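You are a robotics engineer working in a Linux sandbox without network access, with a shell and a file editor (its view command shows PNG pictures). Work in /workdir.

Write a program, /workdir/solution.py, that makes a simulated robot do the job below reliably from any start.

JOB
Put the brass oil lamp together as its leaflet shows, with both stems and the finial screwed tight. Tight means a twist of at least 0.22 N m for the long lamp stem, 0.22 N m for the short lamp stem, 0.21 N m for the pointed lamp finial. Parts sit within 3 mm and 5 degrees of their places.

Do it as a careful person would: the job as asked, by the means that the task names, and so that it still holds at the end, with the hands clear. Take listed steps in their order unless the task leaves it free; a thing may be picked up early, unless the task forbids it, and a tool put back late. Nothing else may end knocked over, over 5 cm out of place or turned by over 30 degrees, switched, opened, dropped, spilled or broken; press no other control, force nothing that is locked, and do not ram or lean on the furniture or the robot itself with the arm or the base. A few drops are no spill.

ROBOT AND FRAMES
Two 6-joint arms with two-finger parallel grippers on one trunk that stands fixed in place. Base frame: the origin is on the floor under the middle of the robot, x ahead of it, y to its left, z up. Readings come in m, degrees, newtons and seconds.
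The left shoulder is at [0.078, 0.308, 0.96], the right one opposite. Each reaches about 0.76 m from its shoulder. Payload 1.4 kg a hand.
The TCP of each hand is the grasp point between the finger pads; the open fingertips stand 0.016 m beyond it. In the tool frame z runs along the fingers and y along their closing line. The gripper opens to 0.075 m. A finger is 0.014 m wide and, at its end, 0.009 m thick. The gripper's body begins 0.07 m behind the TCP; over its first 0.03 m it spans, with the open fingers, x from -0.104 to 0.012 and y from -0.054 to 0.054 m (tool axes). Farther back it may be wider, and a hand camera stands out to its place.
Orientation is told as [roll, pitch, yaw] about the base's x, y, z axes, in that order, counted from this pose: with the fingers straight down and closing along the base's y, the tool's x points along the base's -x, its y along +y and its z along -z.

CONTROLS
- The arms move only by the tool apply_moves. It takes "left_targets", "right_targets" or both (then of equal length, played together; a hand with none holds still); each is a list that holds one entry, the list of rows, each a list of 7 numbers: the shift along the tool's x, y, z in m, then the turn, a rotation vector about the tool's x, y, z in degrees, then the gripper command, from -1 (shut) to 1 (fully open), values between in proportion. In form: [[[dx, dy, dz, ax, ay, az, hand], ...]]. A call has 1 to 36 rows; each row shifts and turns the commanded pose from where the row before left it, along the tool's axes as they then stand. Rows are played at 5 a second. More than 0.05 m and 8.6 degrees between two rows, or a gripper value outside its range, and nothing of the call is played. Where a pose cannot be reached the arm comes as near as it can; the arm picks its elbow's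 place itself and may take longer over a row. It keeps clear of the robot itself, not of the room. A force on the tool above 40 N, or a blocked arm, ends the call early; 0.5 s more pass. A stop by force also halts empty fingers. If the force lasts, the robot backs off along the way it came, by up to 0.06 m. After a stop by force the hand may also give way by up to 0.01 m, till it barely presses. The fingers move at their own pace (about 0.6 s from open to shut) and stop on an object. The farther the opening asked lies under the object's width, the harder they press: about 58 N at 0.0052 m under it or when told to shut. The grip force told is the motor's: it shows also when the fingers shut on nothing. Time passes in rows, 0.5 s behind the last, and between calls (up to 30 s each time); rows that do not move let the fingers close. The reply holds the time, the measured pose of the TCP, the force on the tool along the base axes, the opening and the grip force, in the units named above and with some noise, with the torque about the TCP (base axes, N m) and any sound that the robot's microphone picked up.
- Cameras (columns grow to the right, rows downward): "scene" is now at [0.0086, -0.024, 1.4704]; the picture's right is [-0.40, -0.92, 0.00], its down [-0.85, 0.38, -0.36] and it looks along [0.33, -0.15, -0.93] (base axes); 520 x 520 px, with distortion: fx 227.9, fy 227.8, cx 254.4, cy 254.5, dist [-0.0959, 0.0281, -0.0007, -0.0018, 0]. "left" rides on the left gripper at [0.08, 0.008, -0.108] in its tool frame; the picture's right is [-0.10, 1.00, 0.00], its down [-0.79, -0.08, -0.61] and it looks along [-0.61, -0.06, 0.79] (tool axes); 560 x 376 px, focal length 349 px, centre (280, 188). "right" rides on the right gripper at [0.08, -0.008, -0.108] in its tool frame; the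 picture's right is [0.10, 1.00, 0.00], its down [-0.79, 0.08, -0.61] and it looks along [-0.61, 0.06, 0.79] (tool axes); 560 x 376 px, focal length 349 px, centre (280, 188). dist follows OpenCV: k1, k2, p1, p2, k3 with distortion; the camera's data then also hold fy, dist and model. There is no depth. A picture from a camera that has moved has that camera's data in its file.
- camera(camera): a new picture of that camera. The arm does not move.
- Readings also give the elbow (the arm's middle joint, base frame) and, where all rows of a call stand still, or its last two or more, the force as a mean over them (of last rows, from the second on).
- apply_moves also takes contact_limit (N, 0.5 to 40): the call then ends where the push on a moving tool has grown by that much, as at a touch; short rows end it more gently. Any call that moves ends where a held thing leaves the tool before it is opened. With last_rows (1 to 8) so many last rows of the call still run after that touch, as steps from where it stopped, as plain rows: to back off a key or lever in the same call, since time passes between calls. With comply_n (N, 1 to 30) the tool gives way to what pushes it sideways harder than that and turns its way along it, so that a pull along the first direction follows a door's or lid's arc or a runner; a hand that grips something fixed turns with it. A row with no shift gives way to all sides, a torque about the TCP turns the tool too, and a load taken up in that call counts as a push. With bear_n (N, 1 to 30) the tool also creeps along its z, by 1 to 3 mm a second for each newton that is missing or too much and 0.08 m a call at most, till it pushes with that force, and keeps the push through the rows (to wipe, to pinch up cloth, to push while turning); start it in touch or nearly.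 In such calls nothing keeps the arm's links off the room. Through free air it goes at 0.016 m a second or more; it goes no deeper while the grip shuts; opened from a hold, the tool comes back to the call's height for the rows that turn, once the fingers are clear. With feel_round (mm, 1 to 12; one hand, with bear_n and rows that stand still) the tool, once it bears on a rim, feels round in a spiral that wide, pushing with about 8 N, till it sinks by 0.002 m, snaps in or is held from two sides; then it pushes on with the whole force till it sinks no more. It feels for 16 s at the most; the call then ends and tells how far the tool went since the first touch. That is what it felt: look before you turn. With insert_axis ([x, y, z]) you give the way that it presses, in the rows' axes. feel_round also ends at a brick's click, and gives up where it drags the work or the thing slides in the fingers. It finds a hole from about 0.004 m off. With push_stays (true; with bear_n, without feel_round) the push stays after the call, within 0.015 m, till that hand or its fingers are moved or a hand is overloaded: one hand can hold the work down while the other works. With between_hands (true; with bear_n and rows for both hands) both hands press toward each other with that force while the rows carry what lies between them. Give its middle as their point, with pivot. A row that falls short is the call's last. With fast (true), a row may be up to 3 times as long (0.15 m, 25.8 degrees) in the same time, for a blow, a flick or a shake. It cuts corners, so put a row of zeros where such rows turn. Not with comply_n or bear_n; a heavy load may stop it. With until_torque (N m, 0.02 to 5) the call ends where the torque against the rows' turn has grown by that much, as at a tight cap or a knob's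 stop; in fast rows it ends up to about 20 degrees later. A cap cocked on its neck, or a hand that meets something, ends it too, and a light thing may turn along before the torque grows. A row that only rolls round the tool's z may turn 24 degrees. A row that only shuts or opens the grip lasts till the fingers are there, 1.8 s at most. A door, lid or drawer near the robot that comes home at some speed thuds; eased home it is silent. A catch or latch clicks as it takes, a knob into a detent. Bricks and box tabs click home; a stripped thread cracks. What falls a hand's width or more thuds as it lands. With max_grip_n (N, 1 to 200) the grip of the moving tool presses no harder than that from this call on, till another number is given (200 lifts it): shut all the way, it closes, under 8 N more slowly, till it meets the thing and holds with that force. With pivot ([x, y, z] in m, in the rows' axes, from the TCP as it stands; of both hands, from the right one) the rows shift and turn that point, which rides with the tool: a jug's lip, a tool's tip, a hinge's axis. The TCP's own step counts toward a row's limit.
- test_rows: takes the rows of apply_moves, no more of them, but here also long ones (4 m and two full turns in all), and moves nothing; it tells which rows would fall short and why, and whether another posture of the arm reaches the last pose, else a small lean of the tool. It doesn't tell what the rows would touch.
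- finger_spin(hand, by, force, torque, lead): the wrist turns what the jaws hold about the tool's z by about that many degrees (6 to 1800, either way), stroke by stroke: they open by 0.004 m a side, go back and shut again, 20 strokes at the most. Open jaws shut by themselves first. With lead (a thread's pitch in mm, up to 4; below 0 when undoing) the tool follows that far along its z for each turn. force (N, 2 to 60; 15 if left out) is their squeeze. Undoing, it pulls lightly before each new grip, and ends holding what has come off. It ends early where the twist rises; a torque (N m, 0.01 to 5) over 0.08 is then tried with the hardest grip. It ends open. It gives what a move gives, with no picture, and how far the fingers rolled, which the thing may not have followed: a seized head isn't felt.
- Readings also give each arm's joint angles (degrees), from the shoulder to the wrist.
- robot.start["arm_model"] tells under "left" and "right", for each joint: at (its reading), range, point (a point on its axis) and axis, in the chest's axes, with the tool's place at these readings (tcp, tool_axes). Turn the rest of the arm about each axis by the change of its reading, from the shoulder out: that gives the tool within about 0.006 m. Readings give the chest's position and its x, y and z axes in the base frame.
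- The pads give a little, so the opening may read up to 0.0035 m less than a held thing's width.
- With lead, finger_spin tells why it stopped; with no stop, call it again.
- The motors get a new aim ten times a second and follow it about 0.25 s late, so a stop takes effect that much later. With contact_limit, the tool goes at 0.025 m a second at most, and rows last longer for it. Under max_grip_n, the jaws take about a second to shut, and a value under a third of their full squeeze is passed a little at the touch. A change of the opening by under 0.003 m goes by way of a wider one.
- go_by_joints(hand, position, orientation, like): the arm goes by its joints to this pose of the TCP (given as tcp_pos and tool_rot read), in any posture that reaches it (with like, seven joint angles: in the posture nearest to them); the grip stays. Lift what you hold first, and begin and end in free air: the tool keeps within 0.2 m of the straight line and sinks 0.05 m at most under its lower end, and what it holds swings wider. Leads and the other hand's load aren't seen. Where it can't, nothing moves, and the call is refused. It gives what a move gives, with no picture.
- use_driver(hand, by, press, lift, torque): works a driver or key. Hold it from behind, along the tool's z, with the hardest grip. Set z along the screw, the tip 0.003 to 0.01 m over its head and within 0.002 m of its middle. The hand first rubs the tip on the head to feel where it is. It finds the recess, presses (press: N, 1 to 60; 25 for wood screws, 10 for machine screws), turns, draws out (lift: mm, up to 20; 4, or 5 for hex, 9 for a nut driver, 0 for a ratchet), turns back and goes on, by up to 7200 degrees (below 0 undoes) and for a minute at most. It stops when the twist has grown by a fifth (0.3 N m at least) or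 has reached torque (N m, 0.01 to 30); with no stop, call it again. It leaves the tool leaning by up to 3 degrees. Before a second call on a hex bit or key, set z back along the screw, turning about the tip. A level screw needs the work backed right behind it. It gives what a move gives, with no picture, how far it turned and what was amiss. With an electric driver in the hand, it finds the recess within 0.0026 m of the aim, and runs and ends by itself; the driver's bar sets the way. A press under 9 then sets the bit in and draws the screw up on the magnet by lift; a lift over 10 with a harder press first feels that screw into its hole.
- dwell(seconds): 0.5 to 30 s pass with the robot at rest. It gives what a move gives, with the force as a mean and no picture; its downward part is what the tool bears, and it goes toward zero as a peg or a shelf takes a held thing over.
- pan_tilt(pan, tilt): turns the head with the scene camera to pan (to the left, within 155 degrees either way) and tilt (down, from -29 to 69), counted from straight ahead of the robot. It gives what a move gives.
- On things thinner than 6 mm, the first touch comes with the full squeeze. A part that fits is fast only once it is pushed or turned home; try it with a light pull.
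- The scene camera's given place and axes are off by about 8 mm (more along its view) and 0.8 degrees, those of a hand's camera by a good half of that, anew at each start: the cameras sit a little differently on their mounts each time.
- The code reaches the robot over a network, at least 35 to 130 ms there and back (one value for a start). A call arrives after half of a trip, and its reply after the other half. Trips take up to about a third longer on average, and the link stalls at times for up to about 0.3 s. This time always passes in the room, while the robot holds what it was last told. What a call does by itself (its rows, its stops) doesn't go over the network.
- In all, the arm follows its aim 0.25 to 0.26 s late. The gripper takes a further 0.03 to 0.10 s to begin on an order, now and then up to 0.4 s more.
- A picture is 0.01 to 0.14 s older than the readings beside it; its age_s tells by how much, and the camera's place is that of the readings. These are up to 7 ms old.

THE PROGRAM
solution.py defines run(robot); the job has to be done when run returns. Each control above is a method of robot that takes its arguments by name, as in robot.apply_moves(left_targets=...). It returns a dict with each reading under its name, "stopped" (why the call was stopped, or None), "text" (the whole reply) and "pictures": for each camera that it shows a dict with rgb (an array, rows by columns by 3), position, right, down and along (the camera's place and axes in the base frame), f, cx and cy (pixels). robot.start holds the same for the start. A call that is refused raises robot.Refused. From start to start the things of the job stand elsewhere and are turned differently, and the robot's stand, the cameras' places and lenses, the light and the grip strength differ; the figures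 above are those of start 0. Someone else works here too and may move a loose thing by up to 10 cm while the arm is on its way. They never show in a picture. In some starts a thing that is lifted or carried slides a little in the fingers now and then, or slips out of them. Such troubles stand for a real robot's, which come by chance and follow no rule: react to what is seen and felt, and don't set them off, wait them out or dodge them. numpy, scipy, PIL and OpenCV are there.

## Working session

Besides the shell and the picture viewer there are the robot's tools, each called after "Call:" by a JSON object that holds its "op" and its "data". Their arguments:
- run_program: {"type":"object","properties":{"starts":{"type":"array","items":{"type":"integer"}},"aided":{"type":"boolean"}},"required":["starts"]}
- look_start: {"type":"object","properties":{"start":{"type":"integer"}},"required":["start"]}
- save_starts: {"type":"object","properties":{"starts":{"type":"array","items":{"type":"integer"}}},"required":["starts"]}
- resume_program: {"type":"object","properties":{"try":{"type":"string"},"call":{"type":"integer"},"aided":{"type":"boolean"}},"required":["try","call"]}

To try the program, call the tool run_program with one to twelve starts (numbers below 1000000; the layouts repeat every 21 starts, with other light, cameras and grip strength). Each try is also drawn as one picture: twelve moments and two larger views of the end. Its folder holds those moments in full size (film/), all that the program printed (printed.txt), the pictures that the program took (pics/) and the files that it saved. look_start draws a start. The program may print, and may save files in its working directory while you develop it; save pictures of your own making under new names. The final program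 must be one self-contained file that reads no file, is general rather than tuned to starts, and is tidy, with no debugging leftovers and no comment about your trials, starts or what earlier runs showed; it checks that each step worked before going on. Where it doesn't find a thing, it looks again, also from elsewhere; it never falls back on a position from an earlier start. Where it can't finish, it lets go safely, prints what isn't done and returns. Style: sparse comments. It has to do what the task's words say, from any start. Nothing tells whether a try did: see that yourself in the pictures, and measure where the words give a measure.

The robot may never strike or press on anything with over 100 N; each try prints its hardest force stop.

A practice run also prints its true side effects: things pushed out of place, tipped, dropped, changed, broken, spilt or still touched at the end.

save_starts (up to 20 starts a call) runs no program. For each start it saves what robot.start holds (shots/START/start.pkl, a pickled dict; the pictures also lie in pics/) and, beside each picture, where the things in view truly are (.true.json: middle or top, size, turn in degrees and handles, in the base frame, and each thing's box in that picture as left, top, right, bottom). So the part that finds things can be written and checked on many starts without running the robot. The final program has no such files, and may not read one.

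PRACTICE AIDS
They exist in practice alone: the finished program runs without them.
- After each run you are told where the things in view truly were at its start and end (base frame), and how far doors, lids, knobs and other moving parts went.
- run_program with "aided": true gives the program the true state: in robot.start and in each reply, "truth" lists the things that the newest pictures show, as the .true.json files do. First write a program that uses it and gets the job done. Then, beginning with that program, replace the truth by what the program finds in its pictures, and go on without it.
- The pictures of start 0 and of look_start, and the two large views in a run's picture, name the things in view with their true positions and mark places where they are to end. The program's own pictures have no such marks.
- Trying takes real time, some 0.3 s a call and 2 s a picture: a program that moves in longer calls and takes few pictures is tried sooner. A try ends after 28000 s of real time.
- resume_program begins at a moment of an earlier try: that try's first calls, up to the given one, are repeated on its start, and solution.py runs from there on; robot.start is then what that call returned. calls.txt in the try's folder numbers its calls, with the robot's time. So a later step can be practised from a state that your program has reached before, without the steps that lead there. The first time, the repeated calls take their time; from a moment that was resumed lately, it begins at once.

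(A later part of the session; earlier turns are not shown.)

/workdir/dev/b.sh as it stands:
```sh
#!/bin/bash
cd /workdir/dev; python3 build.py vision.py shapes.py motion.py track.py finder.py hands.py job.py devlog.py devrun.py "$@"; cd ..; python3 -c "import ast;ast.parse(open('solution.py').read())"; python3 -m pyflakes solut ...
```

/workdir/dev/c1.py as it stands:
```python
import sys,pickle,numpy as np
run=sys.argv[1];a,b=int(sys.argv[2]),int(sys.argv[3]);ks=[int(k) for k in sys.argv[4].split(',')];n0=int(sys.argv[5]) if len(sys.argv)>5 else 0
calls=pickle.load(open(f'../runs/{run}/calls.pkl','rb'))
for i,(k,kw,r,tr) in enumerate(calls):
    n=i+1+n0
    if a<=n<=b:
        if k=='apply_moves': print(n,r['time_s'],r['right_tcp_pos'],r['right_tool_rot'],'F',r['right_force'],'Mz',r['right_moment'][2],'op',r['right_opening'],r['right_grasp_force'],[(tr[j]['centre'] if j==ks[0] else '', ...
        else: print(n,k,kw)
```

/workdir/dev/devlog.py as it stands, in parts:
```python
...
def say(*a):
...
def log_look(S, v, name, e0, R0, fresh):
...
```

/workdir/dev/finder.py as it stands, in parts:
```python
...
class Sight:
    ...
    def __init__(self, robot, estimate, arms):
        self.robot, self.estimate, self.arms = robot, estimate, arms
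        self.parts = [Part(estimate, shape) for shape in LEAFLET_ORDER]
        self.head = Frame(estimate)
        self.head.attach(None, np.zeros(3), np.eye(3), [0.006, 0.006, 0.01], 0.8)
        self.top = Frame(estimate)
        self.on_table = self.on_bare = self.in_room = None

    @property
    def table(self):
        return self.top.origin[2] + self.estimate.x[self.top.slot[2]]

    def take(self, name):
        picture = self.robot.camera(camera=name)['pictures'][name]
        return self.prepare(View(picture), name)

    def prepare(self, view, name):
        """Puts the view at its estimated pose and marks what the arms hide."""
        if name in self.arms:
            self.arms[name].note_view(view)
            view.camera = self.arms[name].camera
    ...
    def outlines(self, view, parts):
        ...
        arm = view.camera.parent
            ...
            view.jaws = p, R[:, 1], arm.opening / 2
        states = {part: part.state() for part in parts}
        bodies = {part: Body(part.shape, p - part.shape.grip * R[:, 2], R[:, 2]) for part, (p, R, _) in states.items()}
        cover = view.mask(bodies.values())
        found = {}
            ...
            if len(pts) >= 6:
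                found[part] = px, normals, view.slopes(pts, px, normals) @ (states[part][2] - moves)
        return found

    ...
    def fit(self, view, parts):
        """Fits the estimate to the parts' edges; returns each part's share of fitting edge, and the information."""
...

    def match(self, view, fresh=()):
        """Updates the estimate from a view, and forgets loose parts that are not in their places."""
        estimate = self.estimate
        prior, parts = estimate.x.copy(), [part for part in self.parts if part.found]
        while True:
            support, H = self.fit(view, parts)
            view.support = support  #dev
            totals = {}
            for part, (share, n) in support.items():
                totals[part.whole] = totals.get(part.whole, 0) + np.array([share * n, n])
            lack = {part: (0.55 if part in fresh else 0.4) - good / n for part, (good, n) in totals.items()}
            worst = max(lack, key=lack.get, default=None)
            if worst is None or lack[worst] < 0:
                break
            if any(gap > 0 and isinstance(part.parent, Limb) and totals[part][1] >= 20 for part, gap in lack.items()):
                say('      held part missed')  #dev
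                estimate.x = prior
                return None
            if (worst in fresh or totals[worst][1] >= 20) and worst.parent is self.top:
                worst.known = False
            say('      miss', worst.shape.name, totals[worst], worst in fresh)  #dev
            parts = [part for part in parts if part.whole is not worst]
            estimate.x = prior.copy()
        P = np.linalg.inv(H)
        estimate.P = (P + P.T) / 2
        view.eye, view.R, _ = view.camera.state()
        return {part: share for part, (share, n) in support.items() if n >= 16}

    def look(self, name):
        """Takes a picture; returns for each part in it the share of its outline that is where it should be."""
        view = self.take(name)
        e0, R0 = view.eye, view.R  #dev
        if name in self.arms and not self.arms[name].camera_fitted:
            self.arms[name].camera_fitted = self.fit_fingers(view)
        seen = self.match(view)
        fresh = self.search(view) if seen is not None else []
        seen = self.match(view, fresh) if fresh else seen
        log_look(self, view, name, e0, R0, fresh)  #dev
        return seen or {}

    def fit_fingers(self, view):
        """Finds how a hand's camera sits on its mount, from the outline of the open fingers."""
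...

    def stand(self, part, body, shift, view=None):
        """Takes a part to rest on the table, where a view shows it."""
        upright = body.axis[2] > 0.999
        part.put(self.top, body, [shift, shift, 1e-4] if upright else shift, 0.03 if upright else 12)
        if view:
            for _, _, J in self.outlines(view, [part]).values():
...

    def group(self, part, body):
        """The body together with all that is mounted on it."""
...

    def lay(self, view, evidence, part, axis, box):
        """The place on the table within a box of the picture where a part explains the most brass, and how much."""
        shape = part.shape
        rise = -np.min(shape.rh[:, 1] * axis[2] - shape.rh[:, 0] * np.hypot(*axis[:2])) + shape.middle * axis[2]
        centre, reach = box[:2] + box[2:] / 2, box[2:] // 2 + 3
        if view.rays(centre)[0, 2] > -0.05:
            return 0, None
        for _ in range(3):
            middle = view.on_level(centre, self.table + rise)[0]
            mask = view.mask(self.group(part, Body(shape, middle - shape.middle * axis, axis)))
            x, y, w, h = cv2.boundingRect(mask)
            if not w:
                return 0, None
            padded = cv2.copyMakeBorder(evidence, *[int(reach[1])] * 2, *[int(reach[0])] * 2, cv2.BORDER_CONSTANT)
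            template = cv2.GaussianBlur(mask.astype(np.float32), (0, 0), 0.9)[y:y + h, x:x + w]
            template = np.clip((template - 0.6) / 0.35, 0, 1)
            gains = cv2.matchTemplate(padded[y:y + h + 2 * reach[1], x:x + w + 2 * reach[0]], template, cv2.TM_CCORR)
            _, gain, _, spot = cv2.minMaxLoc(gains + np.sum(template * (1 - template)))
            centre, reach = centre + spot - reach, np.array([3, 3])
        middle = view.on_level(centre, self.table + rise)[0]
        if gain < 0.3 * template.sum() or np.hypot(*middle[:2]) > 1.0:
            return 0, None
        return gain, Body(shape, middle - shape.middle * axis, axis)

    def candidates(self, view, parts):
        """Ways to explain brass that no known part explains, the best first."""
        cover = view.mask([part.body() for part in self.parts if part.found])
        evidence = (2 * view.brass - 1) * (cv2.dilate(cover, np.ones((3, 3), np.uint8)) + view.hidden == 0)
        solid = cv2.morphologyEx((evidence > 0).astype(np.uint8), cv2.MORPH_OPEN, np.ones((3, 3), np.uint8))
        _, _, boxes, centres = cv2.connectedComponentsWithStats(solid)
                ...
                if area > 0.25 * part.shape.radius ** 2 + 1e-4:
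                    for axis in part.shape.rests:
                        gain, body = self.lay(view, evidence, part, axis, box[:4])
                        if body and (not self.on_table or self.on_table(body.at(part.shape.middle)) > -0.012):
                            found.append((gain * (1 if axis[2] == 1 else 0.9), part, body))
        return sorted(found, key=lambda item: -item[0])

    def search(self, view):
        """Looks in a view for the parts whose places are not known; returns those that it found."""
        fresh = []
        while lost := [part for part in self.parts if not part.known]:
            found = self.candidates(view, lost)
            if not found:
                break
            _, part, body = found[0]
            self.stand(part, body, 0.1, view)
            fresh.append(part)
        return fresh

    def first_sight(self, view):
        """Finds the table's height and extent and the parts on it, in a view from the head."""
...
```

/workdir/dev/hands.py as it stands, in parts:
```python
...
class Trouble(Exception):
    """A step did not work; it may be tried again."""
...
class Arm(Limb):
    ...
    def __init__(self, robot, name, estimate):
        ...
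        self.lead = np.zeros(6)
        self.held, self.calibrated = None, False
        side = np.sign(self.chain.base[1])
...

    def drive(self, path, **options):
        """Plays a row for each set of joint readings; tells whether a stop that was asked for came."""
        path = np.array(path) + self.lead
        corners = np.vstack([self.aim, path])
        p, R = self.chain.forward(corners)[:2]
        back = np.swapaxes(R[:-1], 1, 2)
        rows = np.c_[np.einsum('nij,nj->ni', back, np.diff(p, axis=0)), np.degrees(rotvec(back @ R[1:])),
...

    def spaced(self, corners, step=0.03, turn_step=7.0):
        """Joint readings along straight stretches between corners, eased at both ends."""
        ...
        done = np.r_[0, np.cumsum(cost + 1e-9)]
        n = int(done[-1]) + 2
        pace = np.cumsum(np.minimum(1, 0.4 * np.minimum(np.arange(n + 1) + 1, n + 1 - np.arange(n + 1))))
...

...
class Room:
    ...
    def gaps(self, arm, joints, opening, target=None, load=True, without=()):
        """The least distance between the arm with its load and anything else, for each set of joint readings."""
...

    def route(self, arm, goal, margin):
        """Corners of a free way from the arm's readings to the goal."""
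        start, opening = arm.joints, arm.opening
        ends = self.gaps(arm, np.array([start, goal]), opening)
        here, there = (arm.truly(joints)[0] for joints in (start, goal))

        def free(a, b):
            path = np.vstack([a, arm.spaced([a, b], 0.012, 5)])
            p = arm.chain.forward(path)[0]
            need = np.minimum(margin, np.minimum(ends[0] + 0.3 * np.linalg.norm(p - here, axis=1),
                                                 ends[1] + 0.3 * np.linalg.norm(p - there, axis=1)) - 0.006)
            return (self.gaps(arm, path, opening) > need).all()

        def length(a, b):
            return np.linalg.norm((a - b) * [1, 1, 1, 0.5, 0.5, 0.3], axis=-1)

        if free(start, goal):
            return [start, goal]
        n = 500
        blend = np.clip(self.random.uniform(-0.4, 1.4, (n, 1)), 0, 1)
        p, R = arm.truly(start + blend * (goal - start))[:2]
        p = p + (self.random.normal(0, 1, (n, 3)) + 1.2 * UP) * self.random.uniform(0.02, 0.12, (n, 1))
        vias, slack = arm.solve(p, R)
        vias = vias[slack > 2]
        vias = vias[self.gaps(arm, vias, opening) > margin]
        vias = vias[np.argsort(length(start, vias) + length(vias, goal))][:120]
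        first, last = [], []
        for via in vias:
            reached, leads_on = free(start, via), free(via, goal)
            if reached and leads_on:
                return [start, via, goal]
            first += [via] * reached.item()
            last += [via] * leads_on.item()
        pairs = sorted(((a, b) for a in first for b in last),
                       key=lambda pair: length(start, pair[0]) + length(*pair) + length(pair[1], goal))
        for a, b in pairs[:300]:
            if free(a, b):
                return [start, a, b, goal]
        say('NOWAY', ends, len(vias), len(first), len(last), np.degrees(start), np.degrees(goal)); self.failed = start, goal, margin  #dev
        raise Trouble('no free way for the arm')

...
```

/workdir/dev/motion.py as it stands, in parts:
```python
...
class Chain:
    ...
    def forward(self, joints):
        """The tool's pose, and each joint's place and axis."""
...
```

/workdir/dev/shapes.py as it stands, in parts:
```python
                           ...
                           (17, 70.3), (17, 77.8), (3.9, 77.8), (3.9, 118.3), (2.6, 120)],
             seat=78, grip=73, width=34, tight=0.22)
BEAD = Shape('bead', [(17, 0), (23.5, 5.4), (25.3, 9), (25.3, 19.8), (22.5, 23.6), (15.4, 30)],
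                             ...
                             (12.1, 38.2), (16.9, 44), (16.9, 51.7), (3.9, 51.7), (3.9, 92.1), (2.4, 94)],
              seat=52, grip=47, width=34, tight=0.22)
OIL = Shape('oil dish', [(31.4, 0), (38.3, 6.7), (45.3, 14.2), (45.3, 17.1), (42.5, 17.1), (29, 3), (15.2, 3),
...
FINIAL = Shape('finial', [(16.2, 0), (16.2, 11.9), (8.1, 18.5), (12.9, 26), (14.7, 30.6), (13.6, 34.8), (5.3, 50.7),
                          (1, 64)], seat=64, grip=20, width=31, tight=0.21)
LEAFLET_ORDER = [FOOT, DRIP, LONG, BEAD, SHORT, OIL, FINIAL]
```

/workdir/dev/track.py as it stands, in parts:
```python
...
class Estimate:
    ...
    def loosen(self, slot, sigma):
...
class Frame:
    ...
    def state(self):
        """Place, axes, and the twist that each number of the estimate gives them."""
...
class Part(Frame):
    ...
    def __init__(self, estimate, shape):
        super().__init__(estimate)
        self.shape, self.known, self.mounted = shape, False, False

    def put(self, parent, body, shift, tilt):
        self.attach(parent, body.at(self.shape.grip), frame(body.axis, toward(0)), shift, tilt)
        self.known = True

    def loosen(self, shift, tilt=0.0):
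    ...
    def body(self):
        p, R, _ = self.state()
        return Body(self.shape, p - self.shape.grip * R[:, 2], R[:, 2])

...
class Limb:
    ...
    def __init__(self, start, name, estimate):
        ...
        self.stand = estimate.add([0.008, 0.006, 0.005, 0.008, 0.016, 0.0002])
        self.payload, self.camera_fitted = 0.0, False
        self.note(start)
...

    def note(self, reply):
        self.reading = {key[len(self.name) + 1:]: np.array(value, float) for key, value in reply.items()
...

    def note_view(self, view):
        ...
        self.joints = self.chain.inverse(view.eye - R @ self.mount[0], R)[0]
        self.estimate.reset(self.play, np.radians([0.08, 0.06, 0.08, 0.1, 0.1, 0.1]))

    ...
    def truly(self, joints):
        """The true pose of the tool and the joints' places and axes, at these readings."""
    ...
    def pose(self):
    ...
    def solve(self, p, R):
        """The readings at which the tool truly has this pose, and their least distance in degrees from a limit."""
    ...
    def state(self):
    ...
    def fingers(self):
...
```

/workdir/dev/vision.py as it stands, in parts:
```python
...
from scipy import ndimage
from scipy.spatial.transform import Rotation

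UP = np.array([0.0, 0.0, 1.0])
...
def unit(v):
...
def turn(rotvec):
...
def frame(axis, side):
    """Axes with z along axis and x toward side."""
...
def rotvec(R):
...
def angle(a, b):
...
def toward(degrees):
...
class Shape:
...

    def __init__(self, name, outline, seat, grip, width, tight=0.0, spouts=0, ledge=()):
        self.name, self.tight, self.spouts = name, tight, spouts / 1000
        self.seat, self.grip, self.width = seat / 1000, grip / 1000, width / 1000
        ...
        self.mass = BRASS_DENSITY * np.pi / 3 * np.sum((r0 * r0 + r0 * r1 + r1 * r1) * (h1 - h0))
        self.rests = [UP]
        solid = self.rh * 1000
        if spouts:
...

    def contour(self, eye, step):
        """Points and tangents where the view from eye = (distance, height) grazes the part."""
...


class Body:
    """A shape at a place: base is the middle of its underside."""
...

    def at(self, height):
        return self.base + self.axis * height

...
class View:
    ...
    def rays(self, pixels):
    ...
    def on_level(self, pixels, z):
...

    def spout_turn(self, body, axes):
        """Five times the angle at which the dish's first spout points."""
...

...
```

```bash
cd /workdir/dev; ls ../runs/022_start4/pics ../runs/022_start5/pics | head -40 | tr '\n' ' '; python3 mont.py 2 1 ../runs/022_start4/d005.jpg ../runs/022_start5/d345.jpg; python3 c1.py 022_start5 336 341 6
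```

```text
../runs/022_start4/pics: 000_left.json 000_left.png 000_right.json 000_right.png 000_scene.json 000_scene.png 004_scene.json 004_scene.png 007_right.json 007_right.png  ../runs/022_start5/pics: 000_left.json 000_left.png 000_right.json 000_right.png 000_scene.json 000_scene.png 004_scene.json 004_scene.png 007_right.json 007_right.png 010_right.json 010_right.png 013_right.json 013_right.png 015_right.json 015_right.png 018_right.json 018_right.png 020_right.json 020_right.png 021_scene.json 021_scene.png 024_right.json 024_right.png 027_right.json 027_right.png 029_right.json 336 633.2 [0.5338, 0.0013, 0.7799] [-1.6, -23.0, 34.7] F [9.4, 6.4, -3.4] Mz 0.05 op 0.0302 59.2 [([0.535, 0.004, 0.79], -133.0, 1)]
337 camera {'camera': 'right'}
338 638.5 [0.4981, 0.0043, 0.9009] [-1.6, -23.2, 31.5] F [-8.1, -5.6, -2.2] Mz -0.03 op 0.0 46.3 [([0.479, -0.03, 0.744], -29.0, 94)]
339 639.6 [0.4982, 0.0042, 0.9007] [-1.6, -23.2, 31.5] F [-4.7, -2.6, 0.1] Mz -0.06 op 0.0 45.4 [([0.479, -0.03, 0.744], -29.0, 94)]
340 641.1 [0.4983, 0.0042, 0.9006] [-1.6, -23.2, 31.5] F [-4.5, -1.8, -0.3] Mz -0.02 op 0.0 45.2 [([0.479, -0.03, 0.744], -29.0, 94)]
341 642.9 [0.4981, 0.0042, 0.9008] [-1.6, -23.2, 31.5] F [-0.5, -0.5, 0.5] Mz 0.05 op 0.0751 0.1 [([0.479, -0.03, 0.744], -29.0, 94)]
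```

View /workdir/dev/v.png

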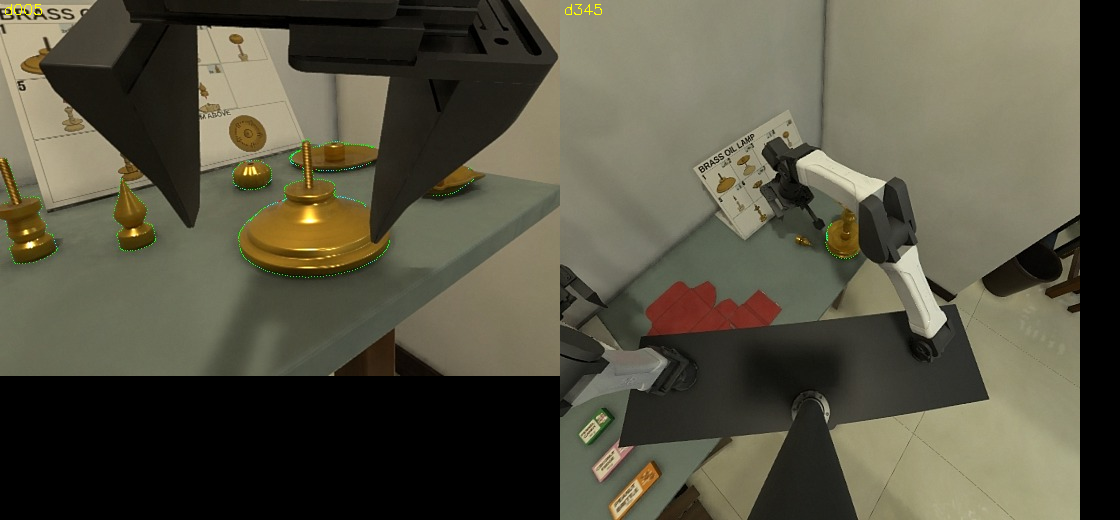

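```bash
cd /workdir/dev; sed -n '/^pick drip/,/^CHECKPOINT long/p' ../runs/022_start11/log.txt | grep -v "in hand" | cut -c1-170 | head -42; python3 mont.py 3 0.75 $(ls ../runs/022_start11/d0[4-6]*.jpg | sed -n '6,11p')
```

```text
pick drip dish right 0 50
[44] look right [0.1 0.5 0.6] [ 0.  -0.1  0.1] drip 0.85/356 
[46] look right [0.3 0.3 0.9] [ 0.  -0.1  0. ] drip 0.79/514 
[48] look right [-0.9 -0.4 -1.2] [-0.1  0.2 -0. ] drip 0.65/580 
[50] shut t=99 tcp [701.7 -47.5 756.5] aim- [ 1.1 -0.3  1.2] [ 0.1 -0.4 -0.1] F [-11.6  -5.1   1.1] M [0.07, -0.16, -0.04] op 30.5 g 59.8
[52] look right [-0.1 -0.   0.2] [-0.  0.  0.] drip 0.66/601 
      miss short stem [ 4.6 31. ] False
      miss lamp foot [21. 83.] False
      miss long stem [35.6 95. ] False
      miss short stem [33.5 80. ] True
[54] look right [-0. -0.  0.] [-0. -0.  0.] drip 0.64/569 ['FRESH short stem']
[55] look scene [ 0.1 -0.5 -0.3] [ 0.1 -0.  -0. ] lamp 0.95/32 drip 0.91/29 long 0.80/40 bead 0.97/24 shor 0.91/34 oil  0.91/11 ['FRESH lamp foot', 'FRESH long stem', 'FR
TROUBLE the lamp is out of sight
[59] look right [0.1 1.2 0.5] [ 0.1 -0.1  0.1] drip 0.64/575 shor 0.77/136 
  [61] apply_moves stopped: stopped in row 4 (right hand): the force on the tool changed by as much as was asked; the commanded pose now lies on the row's line, as far al
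[65] look scene [-0.   0.1  0.3] [-0.  0.  0.] lamp 0.85/74 drip 0.90/55 long 0.85/41 bead 0.98/24 shor 0.90/34 fini 0.84/22 
pick drip dish right 0 40
[68] look right [-0.2 -0.5 -0.3] [-0.1  0.1 -0. ] drip 0.85/325 shor 0.92/169 oil  0.98/6 
[70] look right [-0.1  0.3  0.3] [-0.  -0.   0.1] drip 0.88/426 shor 0.74/135 
[72] look right [ 0.  -0.2 -0.3] [-0. -0.  0.] drip 0.81/487 shor 0.89/71 
[74] shut t=133 tcp [621.    0.1 757.4] aim- [ 0.1 -0.4 -0.7] [ 0.1 -0.4 -0.1] F [-10.   -5.3   1.2] M [0.1, -0.18, 0.01] op 30.9 g 60.0
[76] look right [ 0.2 -1.1 -0.6] [-0.1  0.1 -0.1] drip 0.84/484 shor 0.77/103 
[78] look right [1.5 0.2 0.9] [ 0.1 -0.3 -0. ] lamp 0.90/126 drip 0.80/443 long 0.97/68 bead 0.77/10 
[79] look scene [-0.  -0.4 -0.1] [ 0. -0. -0.] lamp 0.89/37 drip 0.86/29 long 0.78/41 bead 0.97/24 shor 0.91/35 fini 0.95/9 
[83] look right [1.4 0.4 1. ] [ 0.2 -0.3 -0.1] lamp 0.88/123 drip 0.79/441 long 0.96/75 
   TAP [-1.1 -0.3  3.1] [-0.4  0.5 -4.6] [-0.4 -1.5 -0.1]
[86] look right [0.9 0.4 0.7] [ 0.2 -0.2 -0.1] lamp 0.90/95 drip 0.80/419 long 0.91/85 shor 0.98/11 
   IN? [-0.6  0.1 -8.7] [ 1.7 -0.7 -0.2] ([0.459, -0.011, 0.821], -28.0, 0)
[87] seated h 0.1 t=150 tcp [446.9 -11.1 803.1] aim- [ 1.5 -1.1 -2.1] [-0.2  0.2  0.1] F [-4.7 -3.2  6.3] M [-0.25, 0.2, -0.02] op 30.8 g 60.0
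[90] look right [ 0.5  0.1 -0. ] [ 0.1  0.  -0.1] lamp 0.98/10 drip 0.85/306 long 0.95/123 bead 0.80/33 shor 0.94/84 
   seat 0.0
CHECKPOINT long 90
```

View /workdir/dev/v.png

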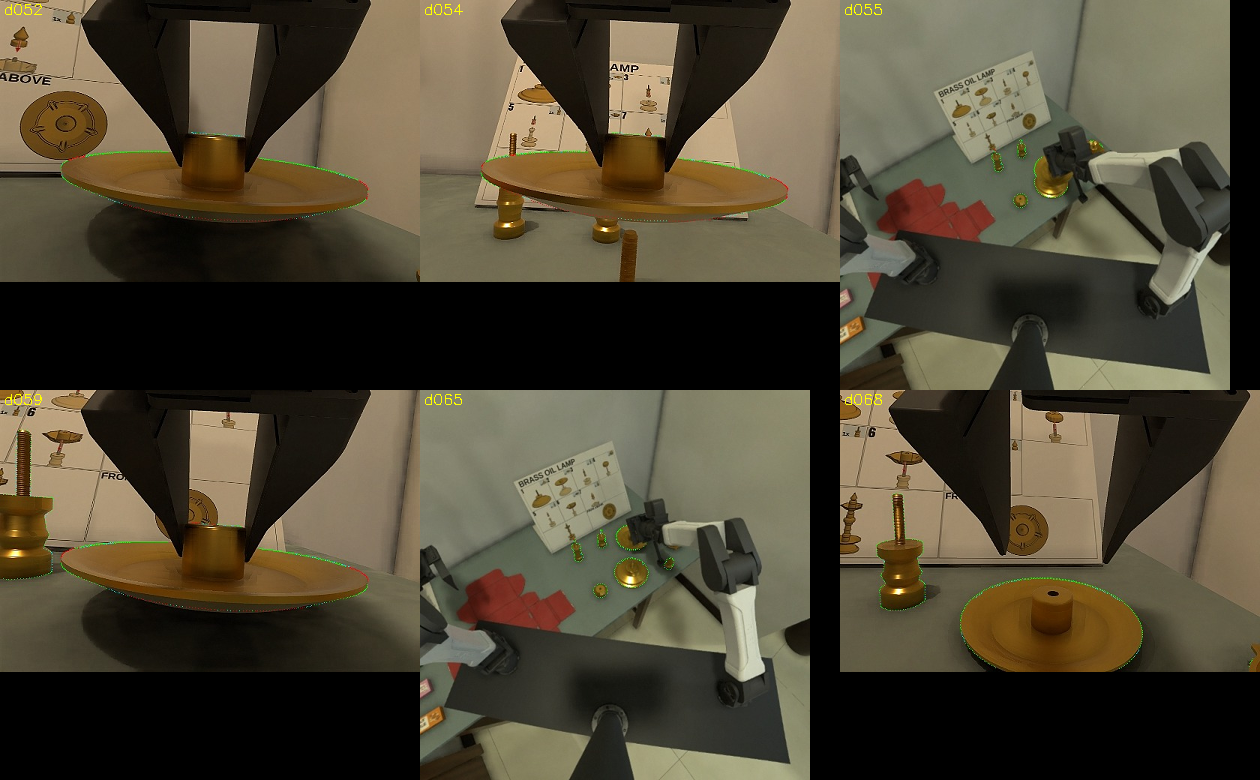

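```bash
cd /workdir/dev; python3 - <<'EOF'
def edit(name, *pairs):
    s=open(name).read()
    for a,b in pairs:
        if isinstance(a,tuple):
            i=s.index(a[0]); j=s.index(a[1],i); s=s[:i]+b+s[j:]
        else:
            assert a in s, (name,a); s=s.replace(a,b)
    open(name,'w').write(s)
import inspect
open('ed.py','w').write('''def edit(name, *pairs):
    s=open(name).read()
    for a,b in pairs:
        if isinstance(a,tuple):
            i=s.index(a[0]); j=s.index(a[1],i) if a[1] else len(s); s=s[:i]+b+s[j:]
        else:
            assert a in s, (name,a); s=s.replace(a,b)
    open(name,'w').write(s)
''')
edit('vision.py',
 ("tight=0.0, spouts=0, ledge=()):","tight=0.0, spouts=0, ledge=(), droop=0, lean=60):"),
 ("self.name, self.tight, self.spouts = name, tight, spouts / 1000","self.name, self.tight, self.spouts, self.lean = name, tight, spouts / 1000, lean"),
 ("        self.rests = [UP]\n","        self.rests = [UP] + ([] if ledge else list(unit(toward(np.arange(0, 360, 15)) - np.radians(droop) * UP)))\n"),
 ("    def contour(self, eye, step):",'''    def rise(self, axis):
        """How high the middle of the underside is when the part rests with its axis this way."""
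        return -np.min(self.rh[:, 1] * axis[2] - self.rh[:, 0] * np.hypot(*axis[:2]))

    def contour(self, eye, step):'''),
 ("    def at(self, height):",'''    @property
    def upright(self):
        return self.axis[2] > 0.9

    def at(self, height):'''),
 ("from scipy.spatial","from scipy.sparse.csgraph import dijkstra\nfrom scipy.spatial"))
edit('shapes.py',
 ("seat=78, grip=73, width=34, tight=0.22)","seat=78, grip=73, width=34, tight=0.22, lean=35)"),
 ("seat=52, grip=47, width=34, tight=0.22)","seat=52, grip=47, width=34, tight=0.22, lean=45)"),
 ("width=31, tight=0.21)","width=31, tight=0.21, droop=4.5)"))
edit('track.py',
 ("self.shape, self.known, self.mounted = shape, False, False","self.shape, self.axis, self.known, self.mounted = shape, UP, False, False"),
 ("frame(body.axis, toward(0)), shift, tilt)\n        self.known = True","np.eye(3), shift, tilt)\n        self.axis, self.known = body.axis, True"),
 ("Body(self.shape, p - self.shape.grip * R[:, 2], R[:, 2])","Body(self.shape, p - self.shape.grip * R @ self.axis, R @ self.axis)"),
 ("np.radians([0.08, 0.06, 0.08, 0.1, 0.1, 0.1]))","np.radians([0.08, 0.06, 0.08] + [0.2 if self.payload else 0.1] * 3))"))
edit('finder.py',
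 ('''        states = {part: part.state() for part in parts}
        bodies = {part: Body(part.shape, p - part.shape.grip * R[:, 2], R[:, 2]) for part, (p, R, _) in states.items()}
''','''        bodies = {part: part.body() for part in parts}
'''),
 ("(states[part][2] - moves)","(part.state()[2] - moves)"),
 (("    def match(self","    def fit_fingers"),'''    def match(self, view, fresh=()):
        """Updates the estimate from a view, and forgets loose parts that are not in their places.

        Returns each part's share of fitting edge, or None if a held part does not fit.
        """
        estimate, arm = self.estimate, view.camera.parent
        x, P, parts = estimate.x, estimate.P, [part for part in self.parts if part.found]
        while True:
            for shaken in (False, True) if arm else (False,):
                estimate.x, estimate.P = x.copy(), P.copy()
                if shaken:
                    estimate.loosen(arm.play, np.radians([0.2, 0.2, 0.3, 0.7, 0.7, 0.7]))
                support, H = self.fit(view, parts)
                view.support = support  #dev
                totals = {}
                for part, (share, n) in support.items():
                    totals[part.whole] = totals.get(part.whole, 0) + np.array([share * n, n])
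                lack = {part: (0.55 if part in fresh else 0.4) - good / n for part, (good, n) in totals.items()}
                missed = [part for part in sorted(lack, key=lack.get) if lack[part] > 0]
                if not missed:
                    if shaken: say('      shaken')  #dev
                    P = np.linalg.inv(H)
                    estimate.P = (P + P.T) / 2
                    view.eye, view.R, _ = view.camera.state()
                    return {part: share for part, (share, n) in support.items() if n >= 16}
            estimate.x, estimate.P, worst = x, P, missed[-1]
            say('      miss', [(p.shape.name, totals[p], p in fresh) for p in missed])  #dev
            if arm and arm.held in missed:
                return None
            if (worst in fresh or totals[worst][1] >= 20) and worst.parent is self.top:
                worst.known = False
            parts = [part for part in parts if part.whole is not worst]

    def look(self, name):
        """Takes a picture; returns for each part in it the share of its outline that is where it should be."""
        view, arm, fresh = self.take(name), self.arms.get(name), []
        e0, R0 = view.eye, view.R  #dev
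        if arm and not arm.camera_fitted:
            arm.camera_fitted = self.fit_fingers(view)
        seen = self.match(view)
        if arm and arm.held and (seen or {}).get(arm.held, 0) < 0.5:
            seen = self.reseat(view, arm)
        if seen is not None and (fresh := self.search(view)):
            seen = self.match(view, fresh)
        log_look(self, view, name, e0, R0, fresh)  #dev
        return seen or {}

    def reseat(self, view, arm):
        """Finds a held part anew, which may have slid or swivelled between the fingers."""
        part, before, (p, R) = arm.held, arm.held.body(), arm.pose()
        view.eye, view.R, _ = view.camera.state()
        evidence, tries = self.evidence(view, part), []
        for swivel in np.arange(-66, 67, 6):
            T = turn(np.radians(swivel) * R[:, 1])
            body = Body(part.shape, p + T @ (before.base - p), T @ before.axis)
            gain, _, shift = view.best_cover(evidence, [body], np.array([12, 48]))
            body.base += view.R[:, :2] @ shift * ((p - view.eye) @ view.R[:, 2]) / view.f
            tries.append((gain * (1 - abs(swivel) / 600), body))
        for body in (max(tries, key=lambda item: item[0])[1], before):
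            part.put(arm, body, 0.005, 5)
            seen = self.match(view)
            say('      reseat', (body.base - before.base) * 1000, angle(body.axis, before.axis), (seen or {}).get(part))  #dev
            if seen and seen.get(part, 0) > 0.5:
                return seen
        part.put(arm, before, 0.005, 5)

'''),
 ('''        upright = body.axis[2] > 0.999
        part.put(self.top, body, [shift, shift, 1e-4] if upright else shift, 0.03 if upright else 12)
''','''        part.put(self.top, body, [shift, shift, 1e-4 if body.upright else 0.001], 0.03 if body.upright else [1, 1, 12])
'''),
 (("    def lay(self","        solid = cv2"),'''    def lay(self, view, evidence, part, axis, box):
        """The place on the table within a box of the picture where a part explains the most brass, and how much."""
        shape = part.shape
        level = self.table + shape.rise(axis) + shape.middle * axis[2]
        centre = box[:2] + box[2:] / 2

        def body():
            return Body(shape, view.on_level(centre, level)[0] - shape.middle * axis, axis)

        if view.rays(centre)[0, 2] > -0.05:
            return 0, None
        for reach in (box[2:] // 2 + 3, np.array([3, 3]), np.array([3, 3])):
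            gain, area, shift = view.best_cover(evidence, self.group(part, body()), reach)
            centre = centre + shift
        if gain <= 0.3 * area or np.hypot(*body().base[:2]) > 1.0:
            return 0, None
        return gain, body()

    def evidence(self, view, but=None):
        """1 for brass and -1 for anything else, 0 where a known part or an arm is."""
        cover = view.mask([part.body() for part in self.parts if part.found and part is not but])
        return (2 * view.brass - 1) * (cv2.dilate(cover, np.ones((3, 3), np.uint8)) + view.hidden == 0)

    def candidates(self, view, parts):
        """Ways to explain brass that no known part explains, the best first."""
        evidence = self.evidence(view)
'''),
 ("found.append((gain * (1 if axis[2] == 1 else 0.9), part, body))","found.append((gain * (1 if body.upright else 0.9), part, body))"),
 ("for axis in part.shape.rests:","for axis in part.shape.rests if self.toppled else [UP]:"),
 ("        self.on_table = self.on_bare = self.in_room = None\n","        self.on_table = self.on_bare = self.in_room = None\n        self.toppled = False\n"),
 (("    def search(self","    def first_sight"),'''    def search(self, view):
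        """Looks in a view for the parts whose places are not known; returns those that it found."""
        fresh = []
        while lost := [part for part in self.parts if not part.known]:
            found = self.candidates(view, lost)
            if not found:
                break
            _, part, body = found[0]
            self.stand(part, body, 0.1, view)
            fresh.append(part)
        return fresh

'''))
edit('vision.py',("    def spout_turn(",'''    def best_cover(self, evidence, bodies, reach):
        """The most evidence that the bodies cover when shifted in the picture, their area, and that shift."""
        mask = self.mask(bodies)
        x, y, w, h = cv2.boundingRect(mask)
        if not w:
            return 0, 0, np.zeros(2)
        padded = cv2.copyMakeBorder(evidence, *[int(reach[1])] * 2, *[int(reach[0])] * 2, cv2.BORDER_CONSTANT)
        template = cv2.GaussianBlur(mask.astype(np.float32), (0, 0), 0.9)[y:y + h, x:x + w]
        template = np.clip((template - 0.6) / 0.35, 0, 1)
        gains = cv2.matchTemplate(padded[y:y + h + 2 * reach[1], x:x + w + 2 * reach[0]], template, cv2.TM_CCORR)
        _, gain, _, spot = cv2.minMaxLoc(gains + np.sum(template * (1 - template)))
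        return gain, template.sum(), spot - reach

    def spout_turn('''))
edit('hands.py',
 ('''        path = np.array(path) + self.lead
        corners = np.vstack([self.aim, path])
        p, R = self.chain.forward(corners)[:2]
''','''        corners = np.vstack([self.aim, path + self.lead])
        pieces = self.paces(corners, 0.04, 8).astype(int) + 1
        path = np.vstack([np.linspace(a, b, n + 1)[1:] for a, b, n in zip(corners, corners[1:], pieces)])
        p, R = self.chain.forward(np.vstack([self.aim, path]))[:2]
'''),
 (("    def spaced(","        n = int(done"),'''    def paces(self, path, step, turn_step):
        """How many rows each stretch between sets of joint readings is worth."""
        p, R = self.chain.forward(path)[:2]
        turns = np.degrees(np.linalg.norm(rotvec(R[1:] @ np.swapaxes(R[:-1], 1, 2)), axis=1))
        return np.maximum.reduce([np.linalg.norm(np.diff(p, axis=0), axis=1) / step, turns / turn_step,
                                  np.degrees(np.abs(np.diff(path, axis=0)).max(axis=1)) / (1.5 * turn_step)])

    def spaced(self, corners, step=0.03, turn_step=7.0):
        """Joint readings along straight stretches between corners, eased at both ends."""
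        fine = np.vstack([np.linspace(a, b, 20) for a, b in zip(corners, corners[1:])])
        done = np.r_[0, np.cumsum(self.paces(fine, step, turn_step) + 1e-9)]
'''),
 (("    def route(",None),'''    def route(self, arm, goal, margin):
        """Corners of a free way from the arm's readings to the goal, or None."""
        ends = np.array([arm.joints, goal])
        end_gaps, end_places = self.gaps(arm, ends, arm.opening), arm.chain.forward(ends)[0]

        def clear(joints):
            away = np.linalg.norm(arm.chain.forward(joints)[0][:, None] - end_places, axis=2)
            need = np.minimum(margin, (end_gaps + 0.3 * away).min(axis=1)) - 0.006
            return self.gaps(arm, joints, arm.opening) > need

        def free(a, b):
            return clear(arm.spaced([a, b], 0.012, 5)).all()

        if free(*ends):
            return list(ends)
        n = 700
        p, R = arm.truly(ends[0] + np.clip(self.random.uniform(-0.4, 1.4, (n, 1)), 0, 1) * (goal - ends[0]))[:2]
        scale = self.random.uniform(0.1, 1, (n, 1))
        vias, slack = arm.solve(p + 0.14 * scale * self.random.normal(UP, 1, (n, 3)),
                                turn(0.25 * scale * self.random.normal(0, 1, (n, 3))) @ R)
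        nodes = np.vstack([ends, vias[(slack > 2) & clear(vias)]])
        cost = np.sum(((nodes[:, None] - nodes) * [1, 1, 1, 0.5, 0.5, 0.3]) ** 2, axis=2) + 1e-6
        for _ in range(150):
            onward, way = dijkstra(cost, indices=1, return_predecessors=True)[1], [0]
            while way[-1] != 1:
                way.append(onward[way[-1]])
            blocked = [(a, b) for a, b in zip(way, way[1:]) if not free(nodes[a], nodes[b])]
            for a, b in blocked:
                cost[a, b] = cost[b, a] = 1e6
            if not blocked:
                corners, way = [nodes[0]], way[1:]
                while way:
                    k = next(k for k in reversed(range(len(way))) if k == 0 or free(corners[-1], nodes[way[k]]))
                    corners, way = corners + [nodes[way[k]]], way[k + 1:]
                return corners
        say('NOWAY', end_gaps * 1000, margin, len(nodes), np.degrees(ends)); self.failed = ends, margin  #dev

    def go(self, arm, p, R):
        goal, slack = arm.solve(p, R)
        if slack < 0:
            raise Trouble('a pose is out of reach')
        margin = 0.025 if arm.calibrated else 0.05
        corners = self.route(arm, goal, margin) or self.route(arm, goal, 0.6 * margin)
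        if not corners:
            raise Trouble('no free way for the arm')
        arm.lead = np.zeros(6)
        arm.drive(arm.spaced([arm.aim] + corners[1:]))
'''),
 ("self.held, self.calibrated = None, False","self.calibrated = False"))
edit('track.py',("self.payload, self.camera_fitted = 0.0, False","self.held, self.camera_fitted = None, False"),
 ("    def note(self, reply):",'''    @property
    def payload(self):
        return 0.8 * self.held.shape.mass if self.held else 0.0

    def note(self, reply):'''),
 ("0.2 if self.payload else 0.1","0.2 if self.held else 0.1"))
EOF
grep -n "def edit" ed.py; sed -n '/def candidates/,/def search/p' finder.py
```

```text
1:def edit(name, *pairs):
    def candidates(self, view, parts):
        """Ways to explain brass that no known part explains, the best first."""
        evidence = self.evidence(view)
        solid = cv2.morphologyEx((evidence > 0).astype(np.uint8), cv2.MORPH_OPEN, np.ones((3, 3), np.uint8))
        _, _, boxes, centres = cv2.connectedComponentsWithStats(solid)
        found = []
        for box, spot in zip(boxes[1:], view.on_level(centres, self.table + 0.02)[1:]):
            area = box[4] * (np.linalg.norm(spot - view.eye) / view.f) ** 2
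            if np.hypot(*spot[:2]) > 1.1 or (self.on_table and self.on_table(spot) < -0.1):
                continue
            for part in parts:
                if area > 0.25 * part.shape.radius ** 2 + 1e-4:
                    for axis in part.shape.rests if self.toppled else [UP]:
                        gain, body = self.lay(view, evidence, part, axis, box[:4])
                        if body and (not self.on_table or self.on_table(body.at(part.shape.middle)) > -0.012):
                            found.append((gain * (1 if body.upright else 0.9), part, body))
        return sorted(found, key=lambda item: -item[0])

    def search(self, view):Traceback (most recent call last):
  File "<stdin>", line 177, in <module>
  File "<stdin>", line 5, in edit
TypeError: index() argument 1 must be str, not None
```

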